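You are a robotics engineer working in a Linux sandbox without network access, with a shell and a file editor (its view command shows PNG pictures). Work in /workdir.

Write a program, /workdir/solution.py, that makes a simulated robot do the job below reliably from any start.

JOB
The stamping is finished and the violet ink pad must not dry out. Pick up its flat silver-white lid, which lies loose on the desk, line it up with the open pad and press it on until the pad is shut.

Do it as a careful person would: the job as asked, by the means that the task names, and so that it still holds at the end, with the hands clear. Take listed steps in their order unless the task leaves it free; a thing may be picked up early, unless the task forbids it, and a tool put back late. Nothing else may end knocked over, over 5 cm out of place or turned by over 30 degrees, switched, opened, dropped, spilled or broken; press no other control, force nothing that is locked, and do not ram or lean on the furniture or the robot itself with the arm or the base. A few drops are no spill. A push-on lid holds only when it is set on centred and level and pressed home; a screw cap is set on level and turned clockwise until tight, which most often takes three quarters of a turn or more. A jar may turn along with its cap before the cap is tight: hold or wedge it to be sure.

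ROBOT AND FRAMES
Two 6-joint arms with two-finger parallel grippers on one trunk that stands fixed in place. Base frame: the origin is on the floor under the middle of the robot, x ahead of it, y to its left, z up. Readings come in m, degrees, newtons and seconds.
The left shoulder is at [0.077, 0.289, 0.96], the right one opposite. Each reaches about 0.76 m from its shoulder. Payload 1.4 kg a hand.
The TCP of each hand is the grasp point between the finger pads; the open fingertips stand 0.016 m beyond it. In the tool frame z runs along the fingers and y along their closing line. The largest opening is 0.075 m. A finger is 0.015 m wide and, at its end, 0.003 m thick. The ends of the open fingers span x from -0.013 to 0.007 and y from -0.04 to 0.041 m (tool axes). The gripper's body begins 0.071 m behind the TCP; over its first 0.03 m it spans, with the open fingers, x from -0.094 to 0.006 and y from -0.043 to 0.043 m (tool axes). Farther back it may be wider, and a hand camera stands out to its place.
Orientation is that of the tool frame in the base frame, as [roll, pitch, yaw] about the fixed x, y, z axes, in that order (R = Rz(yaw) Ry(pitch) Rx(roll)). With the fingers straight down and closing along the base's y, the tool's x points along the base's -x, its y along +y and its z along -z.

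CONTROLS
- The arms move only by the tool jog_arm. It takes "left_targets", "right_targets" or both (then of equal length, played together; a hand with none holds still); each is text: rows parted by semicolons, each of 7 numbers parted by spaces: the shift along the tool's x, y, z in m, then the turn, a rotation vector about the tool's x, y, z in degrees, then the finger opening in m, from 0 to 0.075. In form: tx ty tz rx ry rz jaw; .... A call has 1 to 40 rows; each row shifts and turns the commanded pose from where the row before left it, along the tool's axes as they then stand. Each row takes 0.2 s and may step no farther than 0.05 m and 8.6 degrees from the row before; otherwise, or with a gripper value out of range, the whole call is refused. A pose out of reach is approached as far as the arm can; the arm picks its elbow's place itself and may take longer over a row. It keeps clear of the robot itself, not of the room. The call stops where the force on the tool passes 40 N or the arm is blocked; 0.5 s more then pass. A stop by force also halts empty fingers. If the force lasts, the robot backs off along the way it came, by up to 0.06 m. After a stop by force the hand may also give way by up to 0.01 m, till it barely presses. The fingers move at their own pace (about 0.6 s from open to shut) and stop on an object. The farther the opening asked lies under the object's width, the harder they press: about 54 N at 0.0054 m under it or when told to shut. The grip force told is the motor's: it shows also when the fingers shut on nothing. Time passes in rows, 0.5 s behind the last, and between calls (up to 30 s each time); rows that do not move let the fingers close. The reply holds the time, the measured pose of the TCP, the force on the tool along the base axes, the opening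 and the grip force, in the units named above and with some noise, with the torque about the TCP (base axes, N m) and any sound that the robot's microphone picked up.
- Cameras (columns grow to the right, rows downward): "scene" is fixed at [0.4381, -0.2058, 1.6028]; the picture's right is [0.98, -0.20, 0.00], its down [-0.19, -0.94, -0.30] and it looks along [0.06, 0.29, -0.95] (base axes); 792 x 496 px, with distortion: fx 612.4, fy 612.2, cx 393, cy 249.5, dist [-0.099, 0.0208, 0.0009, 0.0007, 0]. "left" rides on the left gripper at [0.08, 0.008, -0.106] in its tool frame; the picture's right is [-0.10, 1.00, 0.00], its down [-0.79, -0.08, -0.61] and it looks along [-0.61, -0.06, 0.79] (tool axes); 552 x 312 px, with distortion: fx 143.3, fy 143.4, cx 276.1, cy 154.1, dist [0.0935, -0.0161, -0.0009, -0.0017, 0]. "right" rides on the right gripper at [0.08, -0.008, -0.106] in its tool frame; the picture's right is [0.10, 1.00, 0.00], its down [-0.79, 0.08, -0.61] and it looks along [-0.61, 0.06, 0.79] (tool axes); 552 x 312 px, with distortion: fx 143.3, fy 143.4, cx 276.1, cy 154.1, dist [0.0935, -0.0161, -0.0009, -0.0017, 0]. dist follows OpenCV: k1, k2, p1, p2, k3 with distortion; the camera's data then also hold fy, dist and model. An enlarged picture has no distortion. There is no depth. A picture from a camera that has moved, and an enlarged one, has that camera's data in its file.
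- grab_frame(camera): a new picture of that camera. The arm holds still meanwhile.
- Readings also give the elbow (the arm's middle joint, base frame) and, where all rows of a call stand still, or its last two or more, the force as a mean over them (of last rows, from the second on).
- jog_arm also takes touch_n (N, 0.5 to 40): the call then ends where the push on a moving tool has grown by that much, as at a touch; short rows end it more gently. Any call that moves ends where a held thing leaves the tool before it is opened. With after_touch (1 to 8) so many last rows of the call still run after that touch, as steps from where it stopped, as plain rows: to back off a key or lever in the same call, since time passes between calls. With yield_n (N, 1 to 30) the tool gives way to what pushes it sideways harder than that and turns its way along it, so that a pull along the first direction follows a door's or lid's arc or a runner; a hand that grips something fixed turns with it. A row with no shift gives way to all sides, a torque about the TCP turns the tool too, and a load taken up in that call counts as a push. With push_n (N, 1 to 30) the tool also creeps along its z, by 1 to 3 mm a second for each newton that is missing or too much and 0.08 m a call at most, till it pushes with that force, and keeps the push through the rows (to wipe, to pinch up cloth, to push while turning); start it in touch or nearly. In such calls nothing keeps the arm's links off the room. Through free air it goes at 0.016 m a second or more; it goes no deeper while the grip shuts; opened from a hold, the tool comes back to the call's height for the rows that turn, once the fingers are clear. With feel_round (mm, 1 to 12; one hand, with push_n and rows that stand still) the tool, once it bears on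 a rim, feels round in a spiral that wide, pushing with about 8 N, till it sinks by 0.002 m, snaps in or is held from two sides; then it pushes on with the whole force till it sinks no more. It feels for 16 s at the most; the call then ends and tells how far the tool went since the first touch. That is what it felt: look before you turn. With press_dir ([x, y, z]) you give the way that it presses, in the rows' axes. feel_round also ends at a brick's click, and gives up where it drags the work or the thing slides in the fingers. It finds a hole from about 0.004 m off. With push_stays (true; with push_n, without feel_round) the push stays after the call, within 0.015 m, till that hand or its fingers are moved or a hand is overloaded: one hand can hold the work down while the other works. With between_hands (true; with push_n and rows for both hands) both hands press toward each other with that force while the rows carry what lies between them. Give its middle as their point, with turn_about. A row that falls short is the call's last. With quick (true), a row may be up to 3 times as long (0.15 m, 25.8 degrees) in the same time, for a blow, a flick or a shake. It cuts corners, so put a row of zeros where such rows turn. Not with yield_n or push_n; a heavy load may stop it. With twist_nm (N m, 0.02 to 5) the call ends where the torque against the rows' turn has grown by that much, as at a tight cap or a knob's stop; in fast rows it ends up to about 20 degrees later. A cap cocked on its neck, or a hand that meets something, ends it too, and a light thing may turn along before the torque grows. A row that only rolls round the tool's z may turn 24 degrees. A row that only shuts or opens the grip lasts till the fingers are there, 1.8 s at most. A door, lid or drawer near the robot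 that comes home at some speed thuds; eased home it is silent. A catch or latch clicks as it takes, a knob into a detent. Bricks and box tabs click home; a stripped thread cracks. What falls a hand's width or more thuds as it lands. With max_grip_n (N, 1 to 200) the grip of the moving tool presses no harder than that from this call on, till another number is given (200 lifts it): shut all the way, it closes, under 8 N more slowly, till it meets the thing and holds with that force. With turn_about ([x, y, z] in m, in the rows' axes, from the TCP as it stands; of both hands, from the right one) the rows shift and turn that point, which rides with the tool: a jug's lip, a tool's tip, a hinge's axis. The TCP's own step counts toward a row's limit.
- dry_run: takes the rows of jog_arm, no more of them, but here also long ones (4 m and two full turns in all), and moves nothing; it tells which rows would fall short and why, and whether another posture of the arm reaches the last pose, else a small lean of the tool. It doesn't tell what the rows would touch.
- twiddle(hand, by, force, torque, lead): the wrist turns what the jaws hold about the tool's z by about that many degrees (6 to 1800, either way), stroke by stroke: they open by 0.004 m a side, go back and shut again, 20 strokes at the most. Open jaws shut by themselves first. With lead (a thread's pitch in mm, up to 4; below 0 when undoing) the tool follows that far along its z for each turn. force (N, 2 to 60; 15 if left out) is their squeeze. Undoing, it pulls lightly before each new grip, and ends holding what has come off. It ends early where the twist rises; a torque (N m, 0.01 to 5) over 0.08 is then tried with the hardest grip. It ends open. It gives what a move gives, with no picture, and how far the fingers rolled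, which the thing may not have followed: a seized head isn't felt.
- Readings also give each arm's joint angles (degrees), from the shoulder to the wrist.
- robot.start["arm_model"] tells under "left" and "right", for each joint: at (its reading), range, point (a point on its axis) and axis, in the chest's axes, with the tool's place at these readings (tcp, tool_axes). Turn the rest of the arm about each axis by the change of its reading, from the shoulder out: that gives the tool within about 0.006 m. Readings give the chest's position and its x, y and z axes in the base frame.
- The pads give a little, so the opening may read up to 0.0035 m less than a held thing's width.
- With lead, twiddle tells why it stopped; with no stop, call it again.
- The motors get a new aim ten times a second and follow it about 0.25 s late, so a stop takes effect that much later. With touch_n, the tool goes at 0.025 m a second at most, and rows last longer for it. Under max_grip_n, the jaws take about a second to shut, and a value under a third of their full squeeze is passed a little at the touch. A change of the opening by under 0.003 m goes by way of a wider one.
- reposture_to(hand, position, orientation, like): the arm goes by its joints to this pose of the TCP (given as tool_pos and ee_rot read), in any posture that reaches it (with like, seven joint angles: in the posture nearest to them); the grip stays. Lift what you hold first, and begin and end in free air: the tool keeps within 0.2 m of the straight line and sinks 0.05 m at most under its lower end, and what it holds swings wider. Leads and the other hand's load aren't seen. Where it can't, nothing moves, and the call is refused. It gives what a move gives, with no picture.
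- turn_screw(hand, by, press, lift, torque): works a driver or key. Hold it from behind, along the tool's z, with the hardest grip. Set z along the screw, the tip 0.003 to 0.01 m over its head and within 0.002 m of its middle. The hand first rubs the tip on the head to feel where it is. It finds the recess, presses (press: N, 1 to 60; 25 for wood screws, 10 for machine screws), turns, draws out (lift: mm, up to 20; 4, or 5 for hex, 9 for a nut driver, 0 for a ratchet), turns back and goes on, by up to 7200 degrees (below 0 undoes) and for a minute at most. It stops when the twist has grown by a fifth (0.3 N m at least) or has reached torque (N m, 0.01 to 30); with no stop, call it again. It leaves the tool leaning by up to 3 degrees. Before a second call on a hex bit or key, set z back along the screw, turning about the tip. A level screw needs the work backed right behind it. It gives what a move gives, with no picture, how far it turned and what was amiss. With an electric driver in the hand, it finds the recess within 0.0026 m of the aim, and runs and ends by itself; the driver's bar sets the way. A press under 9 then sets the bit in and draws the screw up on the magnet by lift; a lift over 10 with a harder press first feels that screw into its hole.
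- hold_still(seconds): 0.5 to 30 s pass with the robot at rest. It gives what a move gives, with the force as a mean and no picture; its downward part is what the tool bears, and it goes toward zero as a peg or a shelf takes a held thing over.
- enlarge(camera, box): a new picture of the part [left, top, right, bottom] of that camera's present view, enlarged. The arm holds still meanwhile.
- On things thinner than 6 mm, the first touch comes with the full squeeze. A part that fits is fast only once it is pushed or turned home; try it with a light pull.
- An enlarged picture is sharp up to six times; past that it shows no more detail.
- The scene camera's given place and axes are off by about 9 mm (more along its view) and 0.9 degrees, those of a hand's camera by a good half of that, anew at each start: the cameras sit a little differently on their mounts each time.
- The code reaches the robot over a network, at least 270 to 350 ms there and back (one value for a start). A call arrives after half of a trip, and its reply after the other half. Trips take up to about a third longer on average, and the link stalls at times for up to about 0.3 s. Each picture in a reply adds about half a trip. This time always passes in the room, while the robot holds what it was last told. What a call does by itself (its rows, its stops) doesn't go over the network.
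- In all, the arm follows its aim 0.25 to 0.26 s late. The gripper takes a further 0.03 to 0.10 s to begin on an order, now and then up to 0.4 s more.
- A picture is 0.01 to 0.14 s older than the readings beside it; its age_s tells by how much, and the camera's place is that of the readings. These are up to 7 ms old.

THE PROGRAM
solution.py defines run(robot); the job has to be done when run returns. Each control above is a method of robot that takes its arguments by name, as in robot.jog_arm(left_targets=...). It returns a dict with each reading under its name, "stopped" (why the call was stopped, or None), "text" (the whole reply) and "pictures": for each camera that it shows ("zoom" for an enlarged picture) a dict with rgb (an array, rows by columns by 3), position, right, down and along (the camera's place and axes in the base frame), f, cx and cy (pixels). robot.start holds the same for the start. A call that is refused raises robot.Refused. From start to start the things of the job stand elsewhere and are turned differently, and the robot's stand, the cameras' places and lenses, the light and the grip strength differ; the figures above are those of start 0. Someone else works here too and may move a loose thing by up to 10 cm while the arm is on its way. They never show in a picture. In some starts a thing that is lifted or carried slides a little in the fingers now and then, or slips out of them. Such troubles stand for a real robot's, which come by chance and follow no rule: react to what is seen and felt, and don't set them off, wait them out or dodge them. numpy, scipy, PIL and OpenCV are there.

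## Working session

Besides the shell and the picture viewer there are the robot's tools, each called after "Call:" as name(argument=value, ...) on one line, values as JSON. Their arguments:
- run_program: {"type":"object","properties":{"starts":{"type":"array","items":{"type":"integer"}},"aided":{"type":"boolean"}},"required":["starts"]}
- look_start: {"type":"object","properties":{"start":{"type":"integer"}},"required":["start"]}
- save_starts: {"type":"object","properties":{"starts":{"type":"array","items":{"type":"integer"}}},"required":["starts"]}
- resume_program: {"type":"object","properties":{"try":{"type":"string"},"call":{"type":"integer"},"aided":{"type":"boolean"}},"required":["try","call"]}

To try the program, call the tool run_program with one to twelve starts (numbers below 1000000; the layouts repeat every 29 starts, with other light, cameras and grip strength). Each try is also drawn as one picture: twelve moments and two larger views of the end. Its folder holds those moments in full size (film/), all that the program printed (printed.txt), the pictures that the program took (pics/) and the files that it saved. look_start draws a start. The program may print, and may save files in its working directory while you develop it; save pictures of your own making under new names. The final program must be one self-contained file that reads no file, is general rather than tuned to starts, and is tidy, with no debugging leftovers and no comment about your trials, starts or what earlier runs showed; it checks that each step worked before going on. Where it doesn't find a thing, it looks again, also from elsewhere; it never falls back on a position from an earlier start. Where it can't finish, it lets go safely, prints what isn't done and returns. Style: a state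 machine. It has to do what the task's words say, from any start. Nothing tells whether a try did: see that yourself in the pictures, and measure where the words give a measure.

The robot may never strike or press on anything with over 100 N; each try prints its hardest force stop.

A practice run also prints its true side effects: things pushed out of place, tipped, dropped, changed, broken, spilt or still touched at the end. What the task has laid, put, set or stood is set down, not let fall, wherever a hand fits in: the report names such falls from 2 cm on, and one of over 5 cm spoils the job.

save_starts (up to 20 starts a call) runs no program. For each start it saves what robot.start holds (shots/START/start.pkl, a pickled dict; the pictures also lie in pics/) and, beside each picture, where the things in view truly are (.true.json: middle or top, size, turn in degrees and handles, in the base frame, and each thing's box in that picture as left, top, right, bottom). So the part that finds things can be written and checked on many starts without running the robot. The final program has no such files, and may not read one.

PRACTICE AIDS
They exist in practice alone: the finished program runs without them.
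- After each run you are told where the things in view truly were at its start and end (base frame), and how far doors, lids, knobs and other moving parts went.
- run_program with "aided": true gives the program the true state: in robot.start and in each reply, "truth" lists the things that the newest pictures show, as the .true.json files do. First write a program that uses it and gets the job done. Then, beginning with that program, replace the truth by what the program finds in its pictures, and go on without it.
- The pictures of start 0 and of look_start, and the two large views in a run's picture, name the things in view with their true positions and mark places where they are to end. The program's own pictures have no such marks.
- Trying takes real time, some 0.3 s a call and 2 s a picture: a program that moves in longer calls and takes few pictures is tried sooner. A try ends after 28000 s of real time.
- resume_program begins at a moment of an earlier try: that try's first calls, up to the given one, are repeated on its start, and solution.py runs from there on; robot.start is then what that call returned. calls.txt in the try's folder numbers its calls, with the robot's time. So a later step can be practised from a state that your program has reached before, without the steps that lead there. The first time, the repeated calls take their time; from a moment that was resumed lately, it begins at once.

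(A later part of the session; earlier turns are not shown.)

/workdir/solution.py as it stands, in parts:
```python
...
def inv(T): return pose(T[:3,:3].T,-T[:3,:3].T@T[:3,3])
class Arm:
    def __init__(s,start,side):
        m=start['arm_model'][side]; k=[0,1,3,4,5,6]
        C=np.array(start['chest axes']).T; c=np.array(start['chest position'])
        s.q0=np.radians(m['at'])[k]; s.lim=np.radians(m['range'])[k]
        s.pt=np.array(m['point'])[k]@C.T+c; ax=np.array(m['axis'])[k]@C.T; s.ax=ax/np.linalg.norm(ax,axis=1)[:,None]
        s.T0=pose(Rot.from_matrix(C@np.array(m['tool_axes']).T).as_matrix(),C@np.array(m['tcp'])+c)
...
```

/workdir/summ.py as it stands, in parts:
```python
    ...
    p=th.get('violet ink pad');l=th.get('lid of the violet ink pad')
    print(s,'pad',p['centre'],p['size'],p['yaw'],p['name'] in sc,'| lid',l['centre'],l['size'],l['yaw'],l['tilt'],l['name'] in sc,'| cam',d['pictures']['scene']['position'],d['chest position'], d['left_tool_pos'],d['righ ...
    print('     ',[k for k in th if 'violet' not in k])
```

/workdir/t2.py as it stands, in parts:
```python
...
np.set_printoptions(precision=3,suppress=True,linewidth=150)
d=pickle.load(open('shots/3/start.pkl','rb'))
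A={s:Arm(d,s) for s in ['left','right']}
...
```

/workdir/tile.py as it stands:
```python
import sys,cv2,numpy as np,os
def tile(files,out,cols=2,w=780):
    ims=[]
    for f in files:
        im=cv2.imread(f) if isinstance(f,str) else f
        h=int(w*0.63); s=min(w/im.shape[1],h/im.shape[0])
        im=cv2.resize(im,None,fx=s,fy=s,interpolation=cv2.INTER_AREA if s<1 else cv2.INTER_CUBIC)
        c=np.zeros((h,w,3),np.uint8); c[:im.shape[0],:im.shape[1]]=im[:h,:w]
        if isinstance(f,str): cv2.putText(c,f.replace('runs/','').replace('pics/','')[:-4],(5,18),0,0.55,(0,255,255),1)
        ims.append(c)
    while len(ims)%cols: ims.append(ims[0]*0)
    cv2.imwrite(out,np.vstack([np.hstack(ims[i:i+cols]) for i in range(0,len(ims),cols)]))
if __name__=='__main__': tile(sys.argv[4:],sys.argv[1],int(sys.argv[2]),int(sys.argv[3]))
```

View /workdir/mine/a.png

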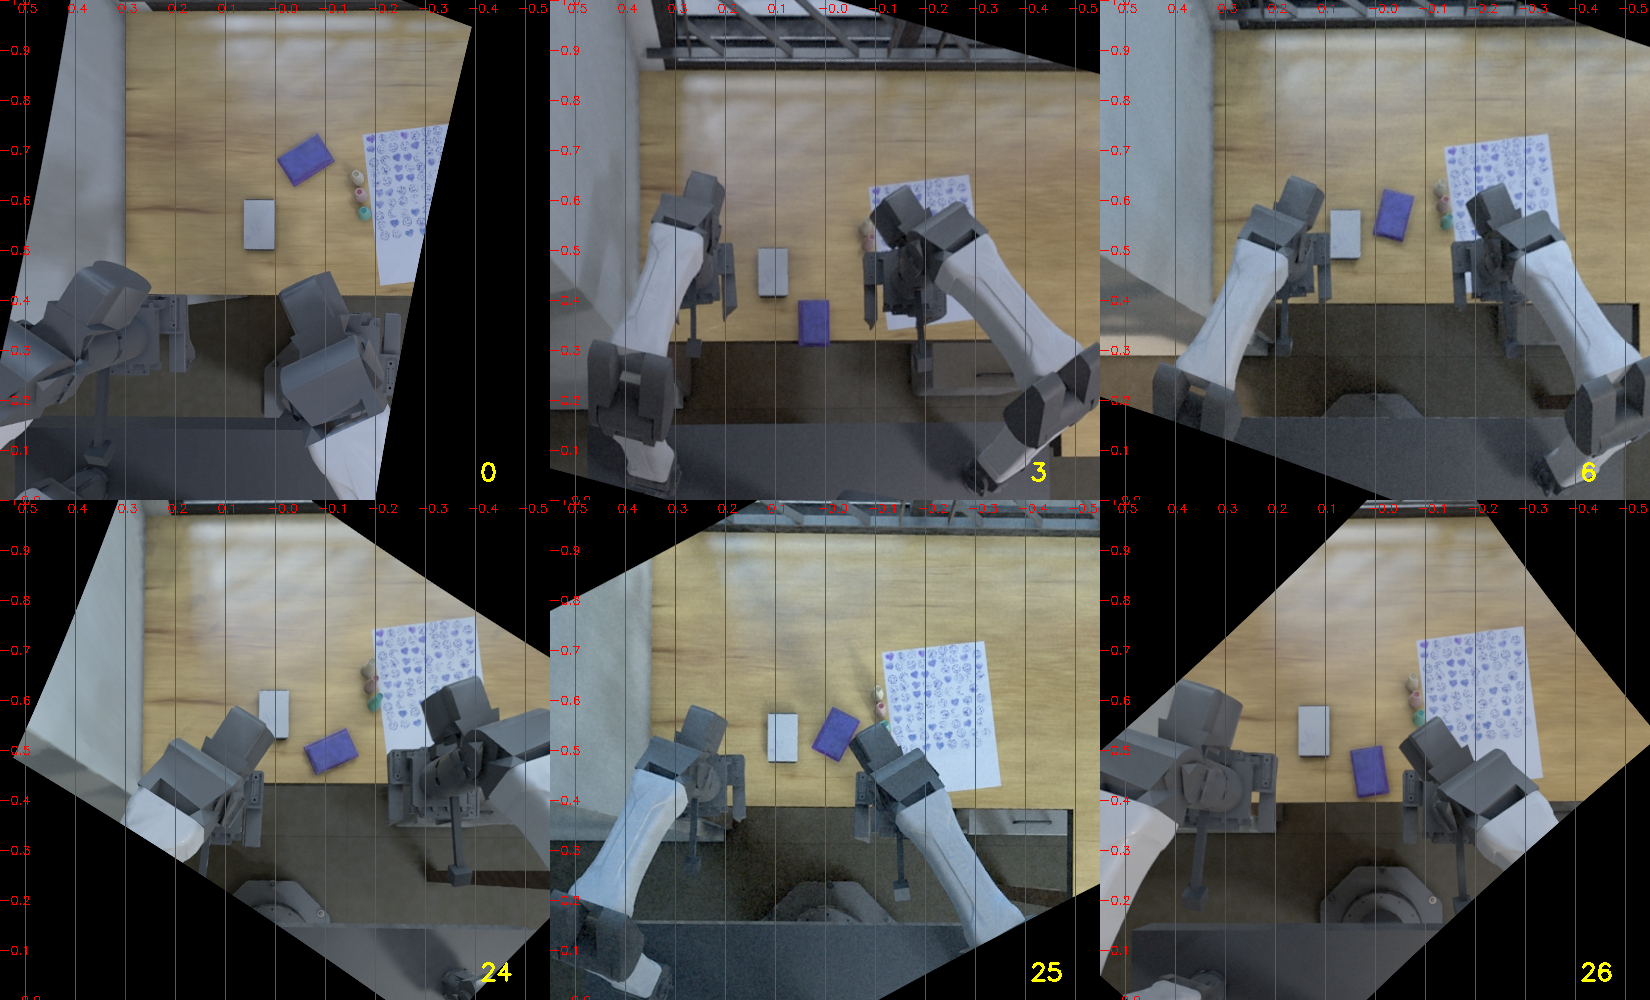

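```bash
cd /workdir; mkdir -p src; cat > src/a_geometry.py <<'E'
"""Shut the violet ink pad: pick up its lid, line it up by camera, set it on and press it home.

The scene camera finds both parts roughly. All fine work is steered by the working hand's own
camera, which measures fingers, lid and pad against each other, so that the errors of the arm's
readings drop out. Lengths are in m and angles in radians unless a name says otherwise.
"""
from collections import namedtuple

import cv2
import numpy as np
from scipy.spatial.transform import Rotation

MM = 1e-3
DEG = np.pi / 180


# ---------------------------------------------------------------- poses (4 x 4 matrices)

def pose(rotation=np.eye(3), position=(0, 0, 0)):
    matrix = np.eye(4)
    matrix[:3, :3], matrix[:3, 3] = rotation, position
    return matrix


def turn(vector):
    return Rotation.from_rotvec(vector).as_matrix()


def shift(x=0.0, y=0.0, z=0.0):
    return pose(position=(x, y, z))


def level(position, heading):
    return pose(turn([0, 0, heading]), position)


def inverse(matrix):
    return pose(matrix[:3, :3].T, -matrix[:3, :3].T @ matrix[:3, 3])


def apply(matrix, points):
    return np.asarray(points) @ matrix[:3, :3].T + matrix[:3, 3]


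def step(vector):
    """The pose of a shift and a rotation vector, given as six numbers."""
    return pose(turn(vector[3:]), vector[:3])


def offset(first, second):
    """The six numbers that lead from one pose to another, in the axes of the first."""
    between = inverse(first) @ second
    return np.r_[between[:3, 3], Rotation.from_matrix(between[:3, :3]).as_rotvec()]


def heading_of(matrix):
    return np.arctan2(matrix[1, 0], matrix[0, 0])


def unit(vectors):
    return vectors / np.linalg.norm(vectors, axis=-1, keepdims=True)


def wrap(angle):
    return (angle + np.pi) % (2 * np.pi) - np.pi


HALF_TURN = level((0, 0, 0), np.pi)


def facing(matrix, direction):
    """A part's pose or the same turned by half, whichever has its x along the direction."""
    return matrix if matrix[:3, 0] @ direction >= 0 else matrix @ HALF_TURN
E
cat > src/b_shapes.py <<'E'


# ---------------------------------------------------------------- shapes
# A part's frame has x along its length and z up, and lies on its underside: for the lid under
# the middle of its plate, for the pad under the middle of its tray, which is off the base's.

Box = namedtuple("Box", "middle half radius")
CORNERS = np.array([(x, y, z) for x in (-1, 1) for y in (-1, 1) for z in (-1, 1)])


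def box(length, width, bottom, top, radius=0.0, x=0.0, y=0.0):
    """A box with rounded edges, given in mm."""
    return Box(np.array([x, y, (bottom + top) / 2]) * MM,
               np.array([length, width, top - bottom]) / 2 * MM, radius * MM)


class Part:
    """A rigid thing made of boxes, and the colour by which its top is known."""

    def __init__(self, name, boxes, colour):
        self.name, self.boxes, self.colour = name, boxes, colour

    def hulls(self):
        return [b.middle + CORNERS * b.half for b in self.boxes]

    def edges(self, eye):
        """Points on the edges that show from the eye, the edges' directions and weights."""
        found = [self._edge(b, axis, np.roll([0, first, second], axis), eye)
                 for b in self.boxes for axis in range(3) for first in (-1, 1) for second in (-1, 1)]
        return [np.concatenate(column) for column in zip(*found)]

    def _edge(self, own, axis, side, eye):
        along = np.eye(3)[axis]
        reach = own.half[axis] - own.radius - 0.8 * MM
        count = int(np.clip(reach / MM, 0, 24)) if axis < 2 else int(max(reach, 0) / (0.6 * MM))
        points = own.middle + side * (own.half - own.radius) + np.outer(np.linspace(-reach, reach, count), along)
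        faces = ((eye - points) * side > 0).sum(axis=1)
        grazing = np.cross(along, eye - points)
        grazing *= np.sign(grazing @ side)[:, None]
        points = points + own.radius * unit(np.where((faces == 2)[:, None], side, grazing))
        shown = faces == 1 if axis == 2 else faces > 0
        for other in self.boxes:
            if other is not own:
                half = other.half - 0.3 * other.radius + 0.02 * MM
                hits = (other.middle + np.array([-half, half]) - points[:, None]) / (eye - points)[:, None]
                enter, leave = hits.min(axis=1).max(axis=1), hits.max(axis=1).min(axis=1)
                shown &= (enter > leave) | (leave < 0)
        weights = np.where((faces == 2) & (own.radius > 0), 0.4, 1.0)
        return points[shown], np.tile(along, (shown.sum(), 1)), weights[shown]


def paleness(rgb):
    return np.log(rgb.min(axis=-1) + 12)


def violetness(rgb):
    return np.log((rgb[..., 2] + 12) / (rgb[..., 1] + 12))


LID = Part("lid", [box(95.0, 60.0, 11.0, 12.0), box(94.4, 59.4, 4.2, 11.0),
                   box(2.0, 55.0, 0.0, 11.0, x=48.5, y=1.0), box(2.0, 55.0, 0.0, 11.0, x=-48.5, y=1.0)], paleness)
PAD = Part("pad", [box(95.0, 64.0, 0.0, 7.5, 1.5, y=2.0), box(85.4, 54.4, 7.3, 10.5, 0.8),
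                   box(82.6, 51.6, 10.2, 12.0, 0.6)], violetness)
E
cat > src/c_vision.py <<'E'


# ---------------------------------------------------------------- vision

Fit = namedtuple("Fit", "pose support count")


def spread(sideways, height, tilt, yaw):
    """The covariance of a part's pose, in its own axes."""
    return np.diag(np.square([sideways, sideways, height, tilt, tilt, yaw]))


class Picture:
    """A picture with its camera's pose in the base frame. It finds parts by their colour and edges."""

    def __init__(self, data, correction=np.eye(4)):
        axes = Rotation.from_matrix(np.c_[data["right"], data["down"], data["along"]]).as_matrix()
        self.pose = pose(axes, data["position"]) @ correction
        self.focal = np.array([data["f"], data.get("fy", data["f"])])
        self.centre = np.array([data["cx"], data["cy"]])
        self.distortion = data.get("dist")
        self.rgb = cv2.GaussianBlur(np.asarray(data["rgb"], np.float32), (0, 0), 0.8)
        self.free = np.ones(self.rgb.shape[:2], np.float32)

    def project(self, points):
        local = apply(inverse(self.pose), points)
        flat = np.clip(local[..., :2] / np.maximum(local[..., 2:], MM), -2, 2)
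        if self.distortion is not None:
            k1, k2, p1, p2 = self.distortion[:4]
            radius = np.square(flat).sum(axis=-1, keepdims=True)
            flat = (flat * (1 + k1 * radius + k2 * radius ** 2 + 2 * (flat @ [p2, p1])[..., None])
                    + radius * np.array([p2, p1]))
        return self.centre + self.focal * flat

    @staticmethod
    def sample(image, pixels):
        grid = pixels.astype(np.float32).reshape(len(pixels), -1, 2)
        values = cv2.remap(image, grid, None, cv2.INTER_LINEAR, borderMode=cv2.BORDER_CONSTANT)
        return values.reshape(pixels.shape[:-1] + image.shape[2:])

    def cover(self, shape, place, margin):
        """Leave what the shape hides, and a margin in pixels, out of all later searches."""
        for hull in shape.hulls():
            outline = cv2.convexHull(np.round(self.project(apply(place, hull))).astype(np.int32))
            cv2.fillConvexPoly(self.free, outline, 0.0)
            cv2.polylines(self.free, [outline], True, 0.0, 2 * margin + 1)

    def candidates(self, part, plane, reach, count=3):
        """Poses on a plane, within reach of its origin, where a patch of the part's size and colour lies."""
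        cell = 2 * MM
        ticks = np.arange(-reach, reach, cell)
        pixels = self.project(apply(plane, np.stack(np.meshgrid(ticks, ticks, [TOP], indexing="ij"), -1)[:, :, 0]))
        seen = self.sample(self.free, pixels)
        colour = part.colour(self.sample(self.rgb, pixels)) * seen
        x, y = np.meshgrid(*2 * [np.arange(-34, 35) * cell], indexing="ij")
        headings = np.arange(-90, 90, 6) * DEG
        scores = []
        for heading in headings:
            u, v = x * np.cos(heading) + y * np.sin(heading), y * np.cos(heading) - x * np.sin(heading)
            lengthwise, crosswise = abs(u) < 43 * MM, abs(v) < 26 * MM
            zones = [lengthwise & crosswise]
            zones += [crosswise & (abs(s * u - 54 * MM) < 5 * MM) for s in (-1, 1)]
            zones += [lengthwise & (abs(s * v - 37 * MM) < 5 * MM) for s in (-1, 1)]
            kernels = [(zone / zone.sum()).astype(np.float32) for zone in zones]
            shares = np.array([cv2.filter2D(seen, -1, k, borderType=cv2.BORDER_CONSTANT) for k in kernels])
            means = np.array([cv2.filter2D(colour, -1, k, borderType=cv2.BORDER_CONSTANT) for k in kernels])
            means /= np.maximum(shares, 0.01)
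            contrast = np.where(shares[1:] > 0.2, means[0] - means[1:], 0.1)
            scores.append((shares[0] > 0.4) * (np.tanh(contrast / 0.6).mean(axis=0) + 0.5 * contrast.min(axis=0)))
        best, which = np.max(scores, axis=0), np.argmax(scores, axis=0)
        found = []
        while len(found) < count and best.max() > 0.25:
            i, j = np.unravel_index(best.argmax(), best.shape)
            found.append(plane @ level((ticks[i], ticks[j], 0), headings[which[i, j]]))
            best[np.hypot(*np.meshgrid(ticks - ticks[i], ticks - ticks[j], indexing="ij")) < 0.04] = 0
        return found

    def fit(self, shape, guesses, covariance):
        """The pose near one of the guesses at which the shape's edges match the picture's best."""
        responses = self._responses()
        fits = [self._refine(shape, start, guess, covariance)
                for guess in guesses for start in self._search(shape, guess, covariance, responses)]
        return max(fits, key=lambda fit: fit[0])[1]

    def _edges(self, shape, place):
        """The shape's edge points: own coordinates, pixels, normals, weights, and motion along the normals."""
        points, directions, weights = shape.edges(apply(inverse(place), self.pose[:3, 3]))
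        pixels = self.project(apply(place, points))
        tangents = unit(self.project(apply(place, points + 0.1 * MM * directions)) - pixels)
        normals = tangents[:, ::-1] * [-1, 1]
        moved = np.array([self.project(apply(place @ step(1e-5 * axis), points)) for axis in np.eye(6)])
        return points, pixels, normals, weights, ((moved - pixels) * normals).sum(axis=-1).T / 1e-5

    def _responses(self):
        """How surely an edge lies at each pixel, for eight directions of its normal."""
        smooth = cv2.GaussianBlur(self.rgb, (0, 0), 1.0)
        across, down = (cv2.Sobel(smooth, -1, dx, 1 - dx) / 8 for dx in (1, 0))
        brightness = cv2.blur(smooth.mean(axis=2), (7, 7)) + 25
        slopes = [np.linalg.norm(across * np.cos(a) + down * np.sin(a), axis=2) / brightness
                  for a in np.arange(8) * np.pi / 8]
        steepest = np.max(slopes, axis=0) + 1e-6
        return [((s / steepest) ** 6 * s ** 2 / (s ** 2 + 0.04 ** 2) * self.free).astype(np.float32) for s in slopes]

    def _search(self, shape, guess, covariance, responses, count=4):
        """A few good starting poses, from a random search that narrows down step by step."""
        points, _, normals, weights, motion = (column[::2] for column in self._edges(shape, guess))
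        sectors = np.round(np.arctan2(normals[:, 1], normals[:, 0]) / (np.pi / 8)).astype(int) % 8
        prior, stiffness = np.linalg.inv(covariance), motion.T @ motion / len(motion)
        random = np.random.default_rng(0)
        tries = random.multivariate_normal(np.zeros(6), covariance, 5000)
        tries[0] = 0
        for blur in (8, 4, 2):
            moved = points @ turn(tries[:, 3:]).transpose(0, 2, 1) + tries[:, None, :3]
            pixels = self.project(apply(guess, moved))
            scores = -0.002 * np.einsum("ni,ij,nj->n", tries, prior, tries)
            for sector in np.unique(sectors):
                wide = cv2.dilate(responses[sector], np.ones((blur + 1, blur + 1), np.uint8))
                wide = cv2.GaussianBlur(wide, (0, 0), blur / 2) + 0.3 * (1 - self.free)
                chosen = sectors == sector
                scores += self.sample(wide, pixels[:, chosen]) @ weights[chosen] / weights.sum()
            leaders = tries[np.argsort(-scores)[:100]]
            jitter = np.linalg.inv(stiffness / (0.35 * blur) ** 2 + 2 * prior)
            tries = np.r_[leaders, np.repeat(leaders, 30, axis=0) + random.multivariate_normal(np.zeros(6), jitter, 3000)]
        starts = []
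        for leader in leaders:
            if len(starts) < count and all((leader - s) @ stiffness @ (leader - s) > 4 for s in starts):
                starts.append(leader)
        return [guess @ step(s) for s in starts]

    def _nearest_edges(self, pixels, normals, reach):
        """For each point the distance along its normal to the likeliest edge, its sureness, and whether it shows."""
        distances = np.arange(-2 * reach - 1, 2 * reach + 1.01, 0.25)
        grid = (pixels[:, None, None] + distances[:, None, None] * normals[:, None, None]
                + np.arange(-4, 5)[:, None] * (normals[:, ::-1] * [1, -1])[:, None, None])
        shown = self.sample(self.free, grid).min(axis=(1, 2)) > 0.99
        profiles = self.sample(self.rgb, grid).mean(axis=2)
        slopes = np.linalg.norm(profiles[:, 6:] - profiles[:, :-6], axis=2) / 1.5
        slopes /= profiles.mean(axis=(1, 2))[:, None] + 25
        sure = slopes ** 2 / (slopes ** 2 + 0.04 ** 2)
        peaks = (slopes[:, 1:-1] >= slopes[:, :-2]) & (slopes[:, 1:-1] > slopes[:, 2:])
        sure, distances = sure[:, 1:-1] * peaks, distances[4:-4]
        best = (sure * np.exp(-0.5 * (distances / reach) ** 2)).argmax(axis=1)
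        return distances[best], sure[np.arange(len(best)), best] * shown, shown

    def _refine(self, shape, place, guess, covariance):
        """Pull the shape's edges onto the picture's. Gives a score and the fit."""
        prior = np.linalg.inv(covariance)
        for reach in (3.0, 2.0, 1.5, 1.0):
            _, pixels, normals, weights, motion = self._edges(shape, place)
            distances, sure, shown = self._nearest_edges(pixels, normals, reach)
            strayed, change = offset(guess, place), np.zeros(6)
            for _ in range(6):
                misses = distances - motion @ change
                trust = 0.3 * weights * sure / (1 + (misses / (0.6 * reach)) ** 2) ** 2
                change = np.linalg.solve((motion.T * trust) @ motion + prior,
                                         (motion.T * trust) @ distances - prior @ strayed)
            place = place @ step(change)
        matched = weights @ (sure * np.exp(-0.5 * (misses / 0.9) ** 2))
        total = weights @ shown
        strayed = offset(guess, place)
        return (matched - 0.3 * total - 0.3 * strayed @ prior @ strayed,
                Fit(place, matched / max(total, 1.0), total))


TOP = 12 * MM
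E
cat > build.py <<'E'
import glob,sys
src=''.join(open(f).read() for f in sorted(glob.glob('src/*.py')))
open('core.py','w').write(src)
extra=''.join(open(f).read() for f in sys.argv[1:])
open('solution.py','w').write(src+extra)
E
python3 build.py
cat > dv.py <<'E'
import json,pickle,glob,time,os,sys
from core import *
from tile import tile
np.set_printoptions(precision=3,suppress=True,linewidth=170)
def load(f):
    f=f[:-4] if f.endswith('.png') else f
    p=json.load(open(f+'.json'));p['rgb']=cv2.imread(f+'.png')[:,:,::-1];return p
def draw(pic,items,s=2,txt='',flip=True):
    im=(255*np.clip(pic.rgb[:,:,::-1]/max(150,np.percentile(pic.rgb,99)),0,1)**0.5).astype(np.uint8)
    im[cv2.morphologyEx(pic.free,cv2.MORPH_GRADIENT,np.ones((2,2)))>0]=(0,160,0)
    im=cv2.resize(im,None,fx=s,fy=s,interpolation=cv2.INTER_CUBIC)
    for sh,T,*col in items:
        for u in pic._edges(sh,T)[1]:
            if abs(u).max()<3000: cv2.circle(im,tuple(np.round((u*s+(s-1)/2)*16).astype(int).tolist()),18,col[0] if col else (0,0,255),-1,cv2.LINE_AA,4)
    if flip: im=im[::-1,::-1].copy()
    cv2.putText(im,txt,(5,30),0,1,(0,255,255),2)
    return im
def six(T): return np.r_[T[:3,3]*1e3,Rotation.from_matrix(T[:3,:3]).as_euler('xyz',degrees=True)].round(2)
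def sixd(v): return np.r_[v[:3]*1e3,np.degrees(v[3:])].round(2)
E
cat > t3.py <<'E'
from dv import *
ims=[]
for ns,sh,c in [(['005','008','012','015','019','022'],LID,[0.48,0.08,0.76]),(['027','031','034','038','041','045'],PAD,[0.377,-0.003,0.76])]:
    for n in ns:
        pic=Picture(load(f'runs/004_start3/pics/{n}_zoom'));t=time.time()
        g=level(c,0);f=pic.fit(sh,[g,g@HALF_TURN],spread(0.012,0.008,3*DEG,3*DEG))
        print(n,six(f.pose),round(f.support,2),f.count,round(time.time()-t,2));ims.append(draw(pic,[(sh,f.pose)],txt=n))
tile(ims,'mine/a.png',3,660)
for s in range(40):
    d=pickle.load(open(f'shots/{s}/start.pkl','rb'));pic=Picture(d['pictures']['scene']);t=time.time()
    th={t['name']:t for t in json.load(open(f'shots/{s}/pics/000_scene.true.json'))['things']}
    o=[]
    for sh,n in [(LID,'lid of the violet ink pad'),(PAD,'violet ink pad')]:
        o.append([(int(np.hypot(*(c[:2,3]-th[n]['centre'][:2]))*1e3),int((heading_of(c)/DEG-th[n]['yaw'])%180-90)) for c in pic.candidates(sh,shift(0.55,0,0.75),0.36)])
    print(s,*o,round(time.time()-t,1))
E
python3 t3.py
```

```text
005 [482.62  65.76 758.48   1.21   1.8  176.21] 0.76 113.0 0.75
008 [477.94  66.06 759.2   -0.22  -3.09  -3.3 ] 0.75 168.0 0.71
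012 [480.47  64.5  766.21  -0.21  -3.12  -2.69] 0.7 171.0 0.64
015 [480.44  69.81 766.51  -0.56  -4.74  -2.71] 0.76 223.0 0.67
019 [480.96  70.88 761.99  -1.42  -4.55  -3.  ] 0.71 218.0 0.67
022 [481.47  72.49 761.32  -1.12  -5.28  -2.5 ] 0.71 220.0 0.66
027 [371.51 -22.21 760.12  -1.75  -2.7   -3.47] 0.63 269.6 0.84
031 [374.17 -25.37 762.15  -1.72  -2.98  -3.24] 0.63 276.80000000000007 0.67
034 [371.38 -25.55 766.23  -1.07  -2.31  -2.19] 0.62 250.8 0.66
038 [372.4  -18.96 770.73  -1.23  -4.03  -2.14] 0.63 236.60000000000002 0.78
041 [374.67 -18.24 765.6   -2.79  -3.73  -3.04] 0.64 274.8 0.67
045 [375.04 -16.22 767.33  -1.43  -4.8   -2.9 ] 0.68 227.8 0.6
0 [(22, 0), (283, -72), (82, 54)] [(23, -3), (138, 57), (23, 63)] 5.4
1 [(405, 30), (252, 72), (272, 78)] [(8, 0), (147, 30), (32, -54)] 5.5
2 [(23, 0), (311, -30), (311, 78)] [(21, -3), (86, 3), (59, 63)] 5.5
3 [(257, 72), (346, -48), (33, 0)] [(36, 0), (134, 0), (64, 60)] 5.4
4 [(14, 0), (240, 6), (213, 66)] [(16, -2), (114, -68), (23, -62)] 5.5
5 [(377, 30), (13, 0), (202, 84)] [(12, 2), (139, -4), (53, -52)] 5.6
6 [(20, 0), (250, 54), (410, -53)] [(19, 3), (85, 15), (42, 51)] 5.6
7 [(243, 72), (353, -42), (5, 0)] [(4, -4), (42, -58), (141, 62)] 5.7
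8 [(234, 6), (424, 30), (7, 0)] [(7, 0), (48, 48), (148, 30)] 6.1
9 [(236, 12), (417, -18), (511, -24)] [(12, -1), (27, 59), (51, -67)] 6.1
10 [(244, 0), (427, 36), (270, 42)] [(11, 1), (51, -53), (32, 55)] 5.8
11 [(174, 72), (10, 6), (252, -18)] [(10, 1), (39, -59), (37, 49)] 5.9
12 [(238, -6), (20, 0), (255, -12)] [(19, -1), (103, 17), (21, 53)] 5.9
13 [(489, -42), (10, 6), (203, 18)] [(7, -1), (158, 83), (43, 53)] 5.9
14 [(264, 18), (362, -84), (18, 0)] [(21, 2), (130, -40), (60, -58)] 6.1
15 [(313, 0), (238, 36), (19, 0)] [(3, 1), (42, -53), (40, 61)] 5.6
16 [(310, 30), (252, 66), (222, -18)] [(2, -1), (41, 59), (132, 17)] 5.7
17 [(12, 0), (283, 84), (277, 30)] [(14, 4), (162, -2), (26, 58)] 6.1
18 [(13, 0), (454, 36), (149, 0)] [(9, -2), (31, 46), (49, 70)] 6.9
19 [(30, 0), (268, 48), (260, 36)] [(18, 1), (24, 55), (58, 55)] 6.5
20 [(276, 72), (196, 84), (12, 0)] [(8, 1), (146, 7), (32, 55)] 7.3
21 [(257, -89), (160, 6), (12, 0)] [(10, -2), (34, 64), (96, -8)] 7.2
22 [(18, 0), (338, -18), (441, 36)] [(17, 2), (97, -10), (29, -58)] 6.6
23 [(376, 36), (82, 66), (246, 18)] [(19, -1), (156, 83), (55, 59)] 6.5
24 [(297, 84), (31, 6), (118, 66)] [(26, 0), (110, 72), (19, -60)] 7.2
25 [(5, 0), (490, 78), (327, -78)] [(10, -3), (113, 27), (269, 81)] 6.5
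26 [(11, 0), (433, -18), (339, 54)] [(12, 3), (132, -9), (33, -57)] 6.8
27 [(13, 0), (483, -36), (310, 78)] [(12, 3), (164, -3), (35, 57)] 6.6
28 [(5, 0), (273, 72), (244, -18)] [(4, 0), (111, 6), (38, 54)] 6.7
29 [(18, 0), (276, -78), (358, -18)] [(15, -3), (142, 57), (31, 57)] 6.8
30 [(238, 12), (18, 0), (325, -66)] [(18, 0), (167, 30), (37, -66)] 6.5
31 [(19, 0), (228, 66), (156, 0)] [(24, -3), (110, 3), (29, 51)] 6.5
32 [(274, -42), (92, 0), (412, 60)] [(14, 0), (54, -59), (35, 60)] 6.3
33 [(14, 0), (161, 72), (248, 72)] [(14, -2), (102, -68), (327, -14)] 6.5
34 [(306, 72), (270, -42), (246, -84)] [(14, 2), (146, -4), (147, -88)] 6.8
35 [(8, 0), (256, 66), (362, -53)] [(6, 3), (102, 15), (46, 63)] 6.6
36 [(29, 0), (82, 60), (311, 60)] [(23, 2), (164, 62), (40, 44)] 6.5
37 [(12, 0), (317, 54), (299, 36)] [(13, 0), (135, 30), (28, -66)] 6.4
38 [(9, 0), (495, 48), (146, 60)] [(12, -1), (118, 41), (39, 59)] 6.6
39 [(13, 0), (168, 78), (253, 48)] [(15, 1), (111, -5), (41, 55)] 6.7
```

View /workdir/mine/a.png

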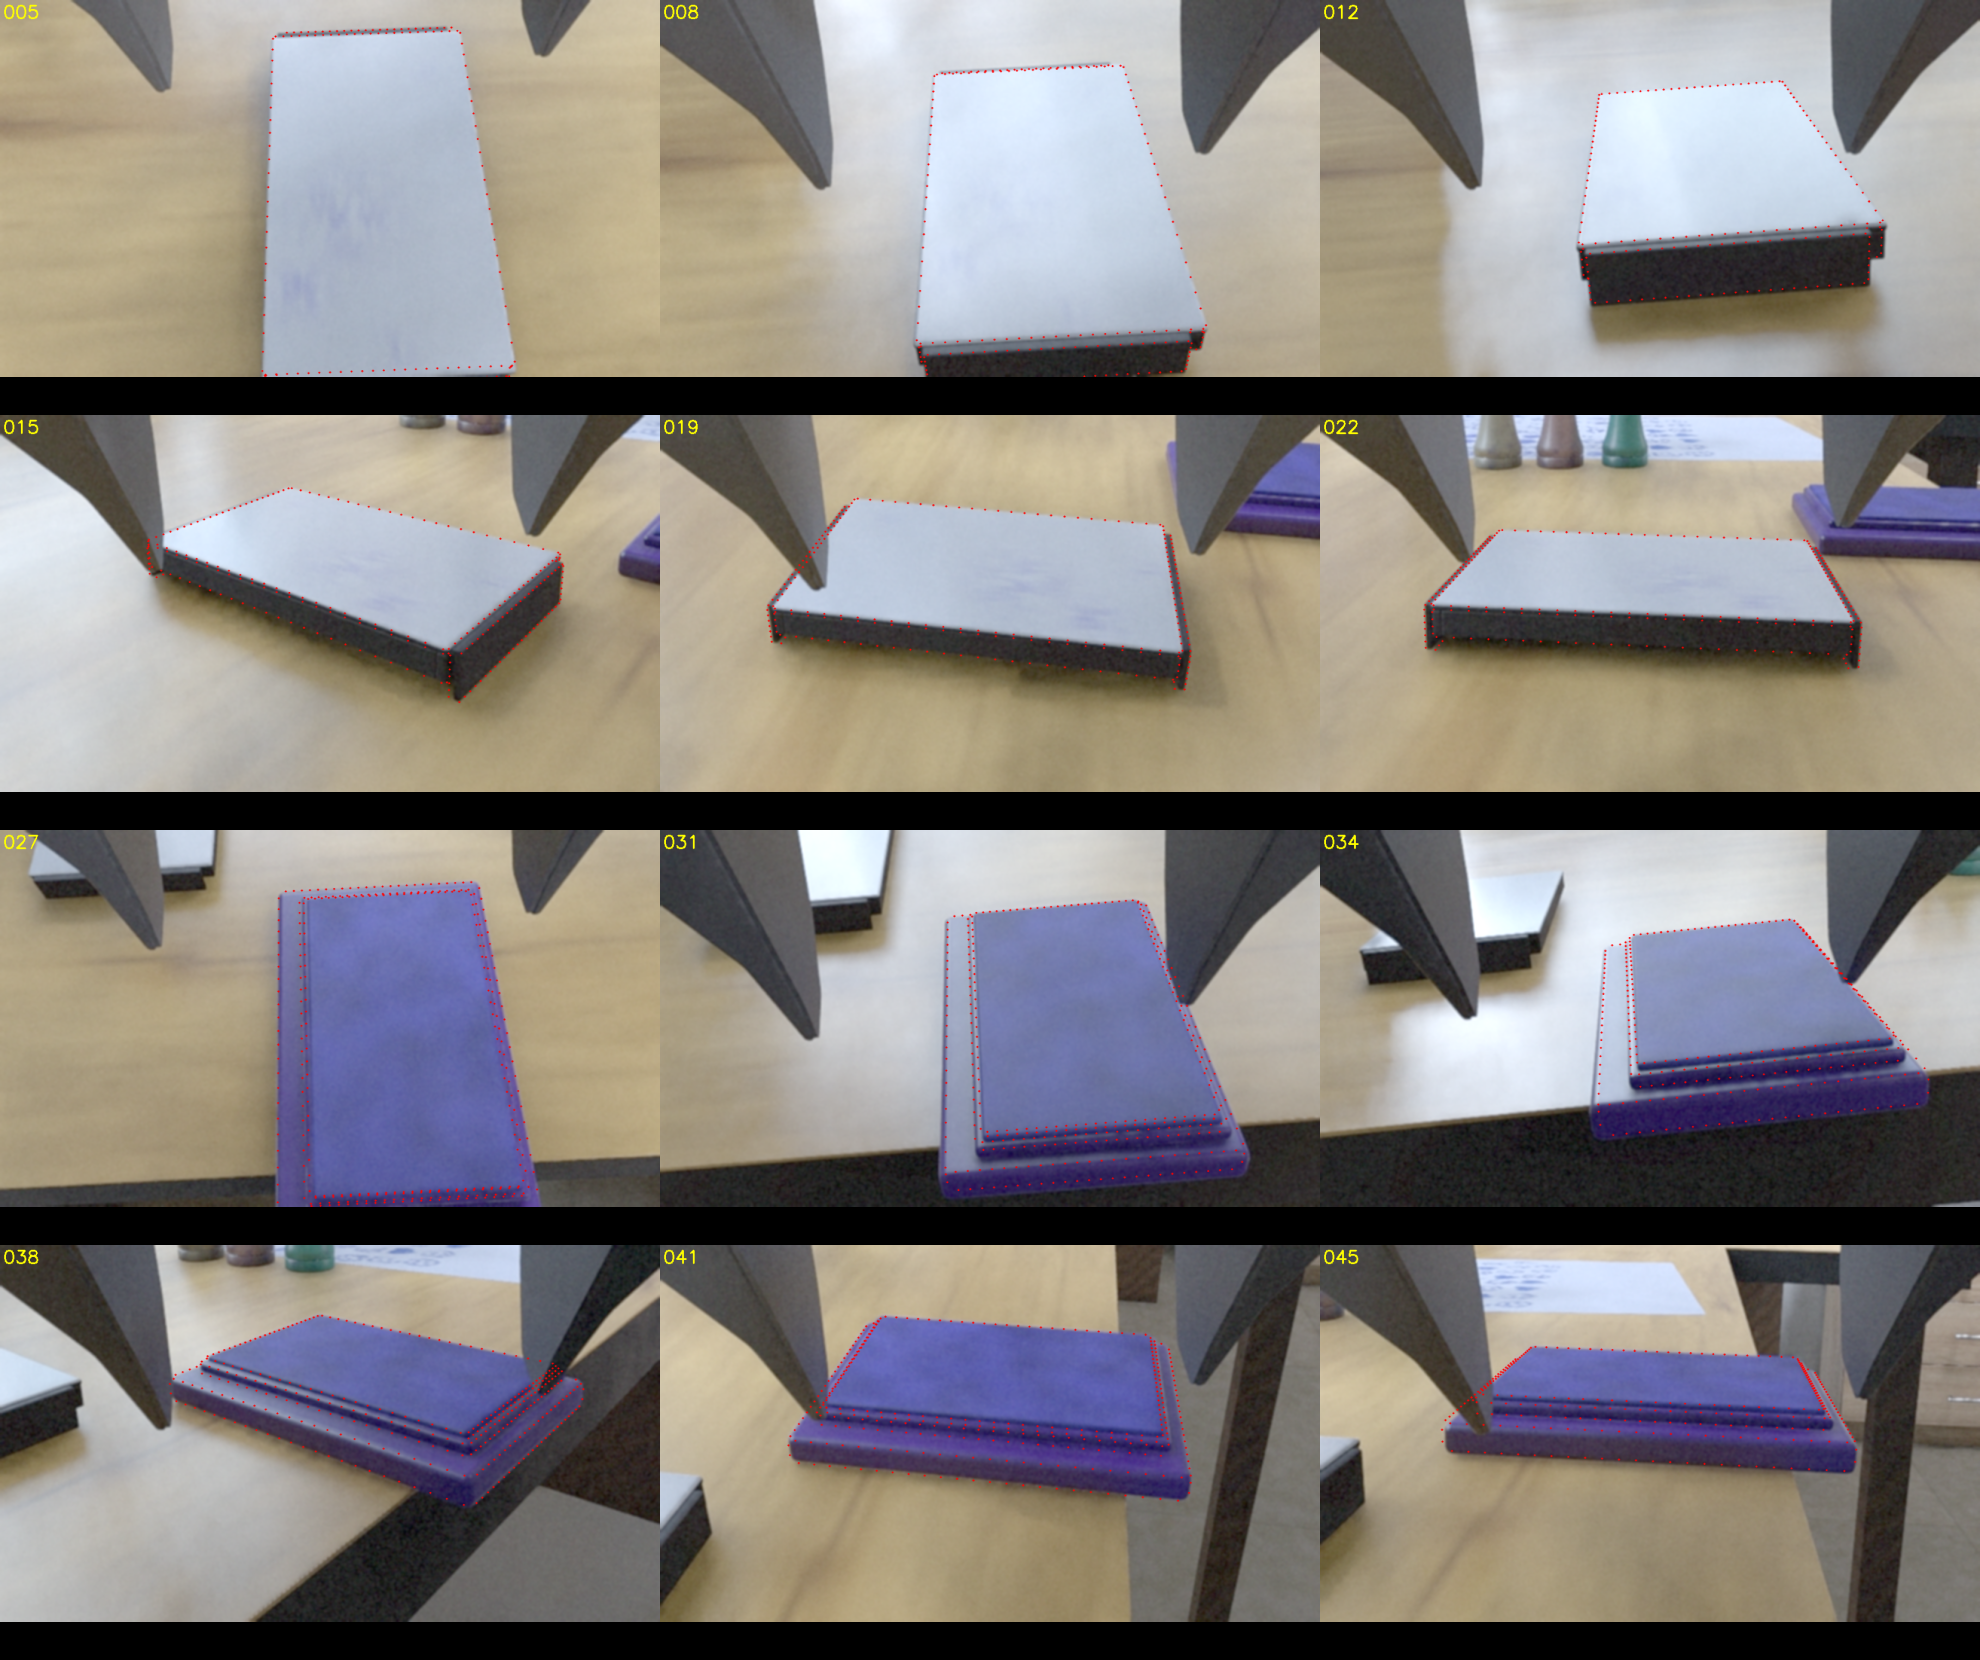

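```bash
cd /workdir; cat > t4.py <<'E'
from dv import *
d=pickle.load(open('shots/3/start.pkl','rb'))
tool=pose(Rotation.from_euler('xyz',d['left_ee_rot'],degrees=True).as_matrix(),d['left_tool_pos'])
TC=inverse(tool)@Picture(d['pictures']['left']).pose;print(TC*[1,1,1,1e3])
p=load('runs/004_start3/pics/008_zoom');pic=Picture(p)
up=cv2.resize(pic.rgb.mean(2),None,fx=4,fy=4,interpolation=cv2.INTER_CUBIC)
m=(up<52).astype('u1');m[:400]=0
cs=sorted(cv2.findContours(m,cv2.RETR_EXTERNAL,cv2.CHAIN_APPROX_NONE)[0],key=cv2.contourArea)[-2:]
im=cv2.resize((255*(p['rgb'][:,:,::-1]/255.)**0.45).astype('u1'),None,fx=4,fy=4,interpolation=cv2.INTER_CUBIC)
polys=[]
for c in cs:
    a=cv2.approxPolyDP(c,3,True)[:,0];polys.append((a-1.5)/4)
    for k,u in enumerate(a): cv2.circle(im,tuple(u.tolist()),4,(0,0,255),-1);cv2.putText(im,str(k),tuple((u+8).tolist()),0,0.9,(0,255,255),2)
    print(polys[-1].tolist())
cv2.imwrite('mine/a.png',cv2.resize(np.hstack([im[550:,:650],im[550:,1500:]]),None,fx=1,fy=1))
print(p['f'],p['cx'],p['cy'])
E
python3 t4.py
```

```text
[[  -0.097   -0.788   -0.608   80.907]
 [   0.995   -0.076   -0.061    7.927]
 [   0.002   -0.611    0.792 -106.026]
 [   0.       0.       0.    1000.   ]]
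[[103.125, 186.875], [95.125, 185.375], [91.375, 187.375], [41.125, 252.875], [-0.375, 290.375], [-0.375, 314.375], [115.875, 314.375], [114.625, 221.875], [104.875, 189.625]]
[[409.375, 158.625], [407.375, 199.125], [415.125, 263.125], [423.375, 314.375], [551.375, 314.375], [551.375, 274.875], [488.125, 227.625], [488.375, 226.375], [491.125, 225.125], [494.875, 224.875], [494.625, 223.125], [499.625, 219.125], [510.625, 218.875], [513.125, 220.625], [515.125, 218.375], [518.375, 218.625], [520.875, 216.875], [523.875, 218.875], [527.125, 216.875], [529.125, 218.125], [532.875, 217.875], [534.375, 216.375], [542.625, 215.375], [544.125, 213.875], [551.375, 214.625], [551.375, 160.375], [550.125, 163.125], [546.875, 164.125], [547.375, 166.125], [545.875, 165.625], [545.375, 162.125], [544.375, 163.875], [541.875, 163.625], [539.875, 165.125], [537.375, 164.125], [530.875, 166.125], [526.625, 165.875], [524.625, 167.375], [514.375, 167.625], [512.625, 169.125], [507.625, 168.125], [502.625, 170.625], [499.375, 169.625], [492.875, 171.125], [485.875, 174.625], [482.125, 174.625], [475.625, 177.125], [470.125, 176.375], [463.625, 178.625], [454.375, 178.375], [447.625, 181.875], [444.375, 182.125], [420.625, 156.875], [415.125, 155.875]]
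577.1 267.9 249.8
```

View /workdir/mine/a.png

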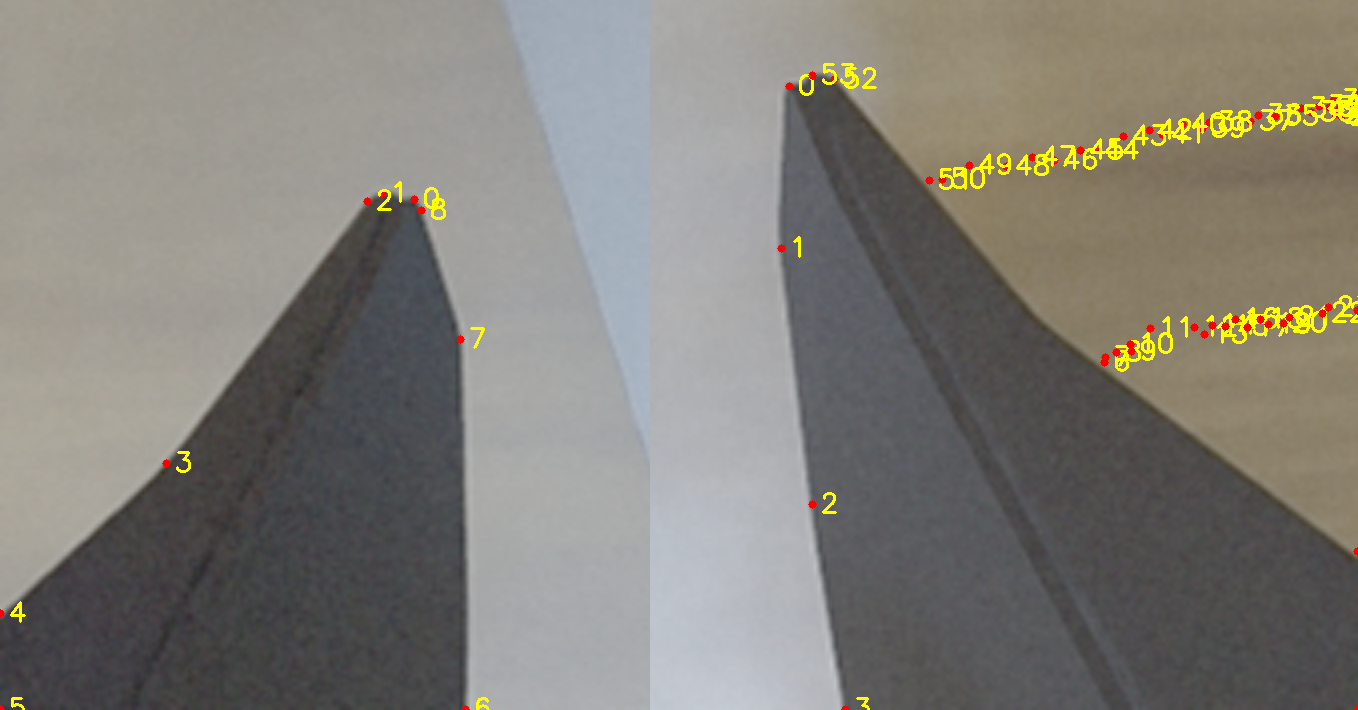

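```bash
cd /workdir; cat >> t4.py <<'E'
from scipy.optimize import least_squares
L=dict(A=(104.5,187.5),B=(114.6,221.9),C=(116,312),D=(92.5,185.6),E=(41.1,252.9),F=(0,290.4))
Rr=dict(A=(409.2,157.2),B=(407.4,199.1),C=(423,312),D=(420,156),E=(471,216.5),F=(551.4,274.9))
def V(x): return dict(A=(7,37.5,16),B=(x[6],37.5,16),C=(x[7],37.5,x[8]),D=(7,x[9],16),E=(7,x[10],x[11]),F=(7,x[12],x[13]))
def res(x):
    pic.pose=TC@step(np.r_[x[:3]*MM,x[3:6]*DEG]);v=V(x);o=[]
    for s,O in((-1,L),(1,Rr)):
        P={k:pic.project(np.array(v[k])*[1,s,1]*MM) for k in v}
        for k in 'ABDE': o+=list(P[k]-O[k])
        for k,b in('CB','FE'):
            t=unit(P[k]-P[b]);o.append(np.cross(np.r_[t,0],np.r_[O[k]-P[b],0])[2])
    return np.r_[o,x[:3]/3,x[3:6]/0.35,x[8]+15,x[13]+25]
s=least_squares(res,np.r_[np.zeros(6),-6,-40,-15,40,45,-5,55,-25]);print(s.x,s.fun)
E
python3 t4.py | tail -2
```

```text
[  2.818   3.187   1.433  -0.044  -0.01    0.372  -4.401 -28.681 -15.     40.138  44.953 -10.074  51.444 -25.   ] [-1.141 -1.937  0.876  1.202  0.453  0.911  0.591  0.    -0.577 -0.223  0.076  0.477 -0.241 -1.371  0.406  0.663  0.493  0.105 -0.757 -0.101  0.939  1.062  0.478 -0.125
 -0.028  1.062 -0.    -0.   ]
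```

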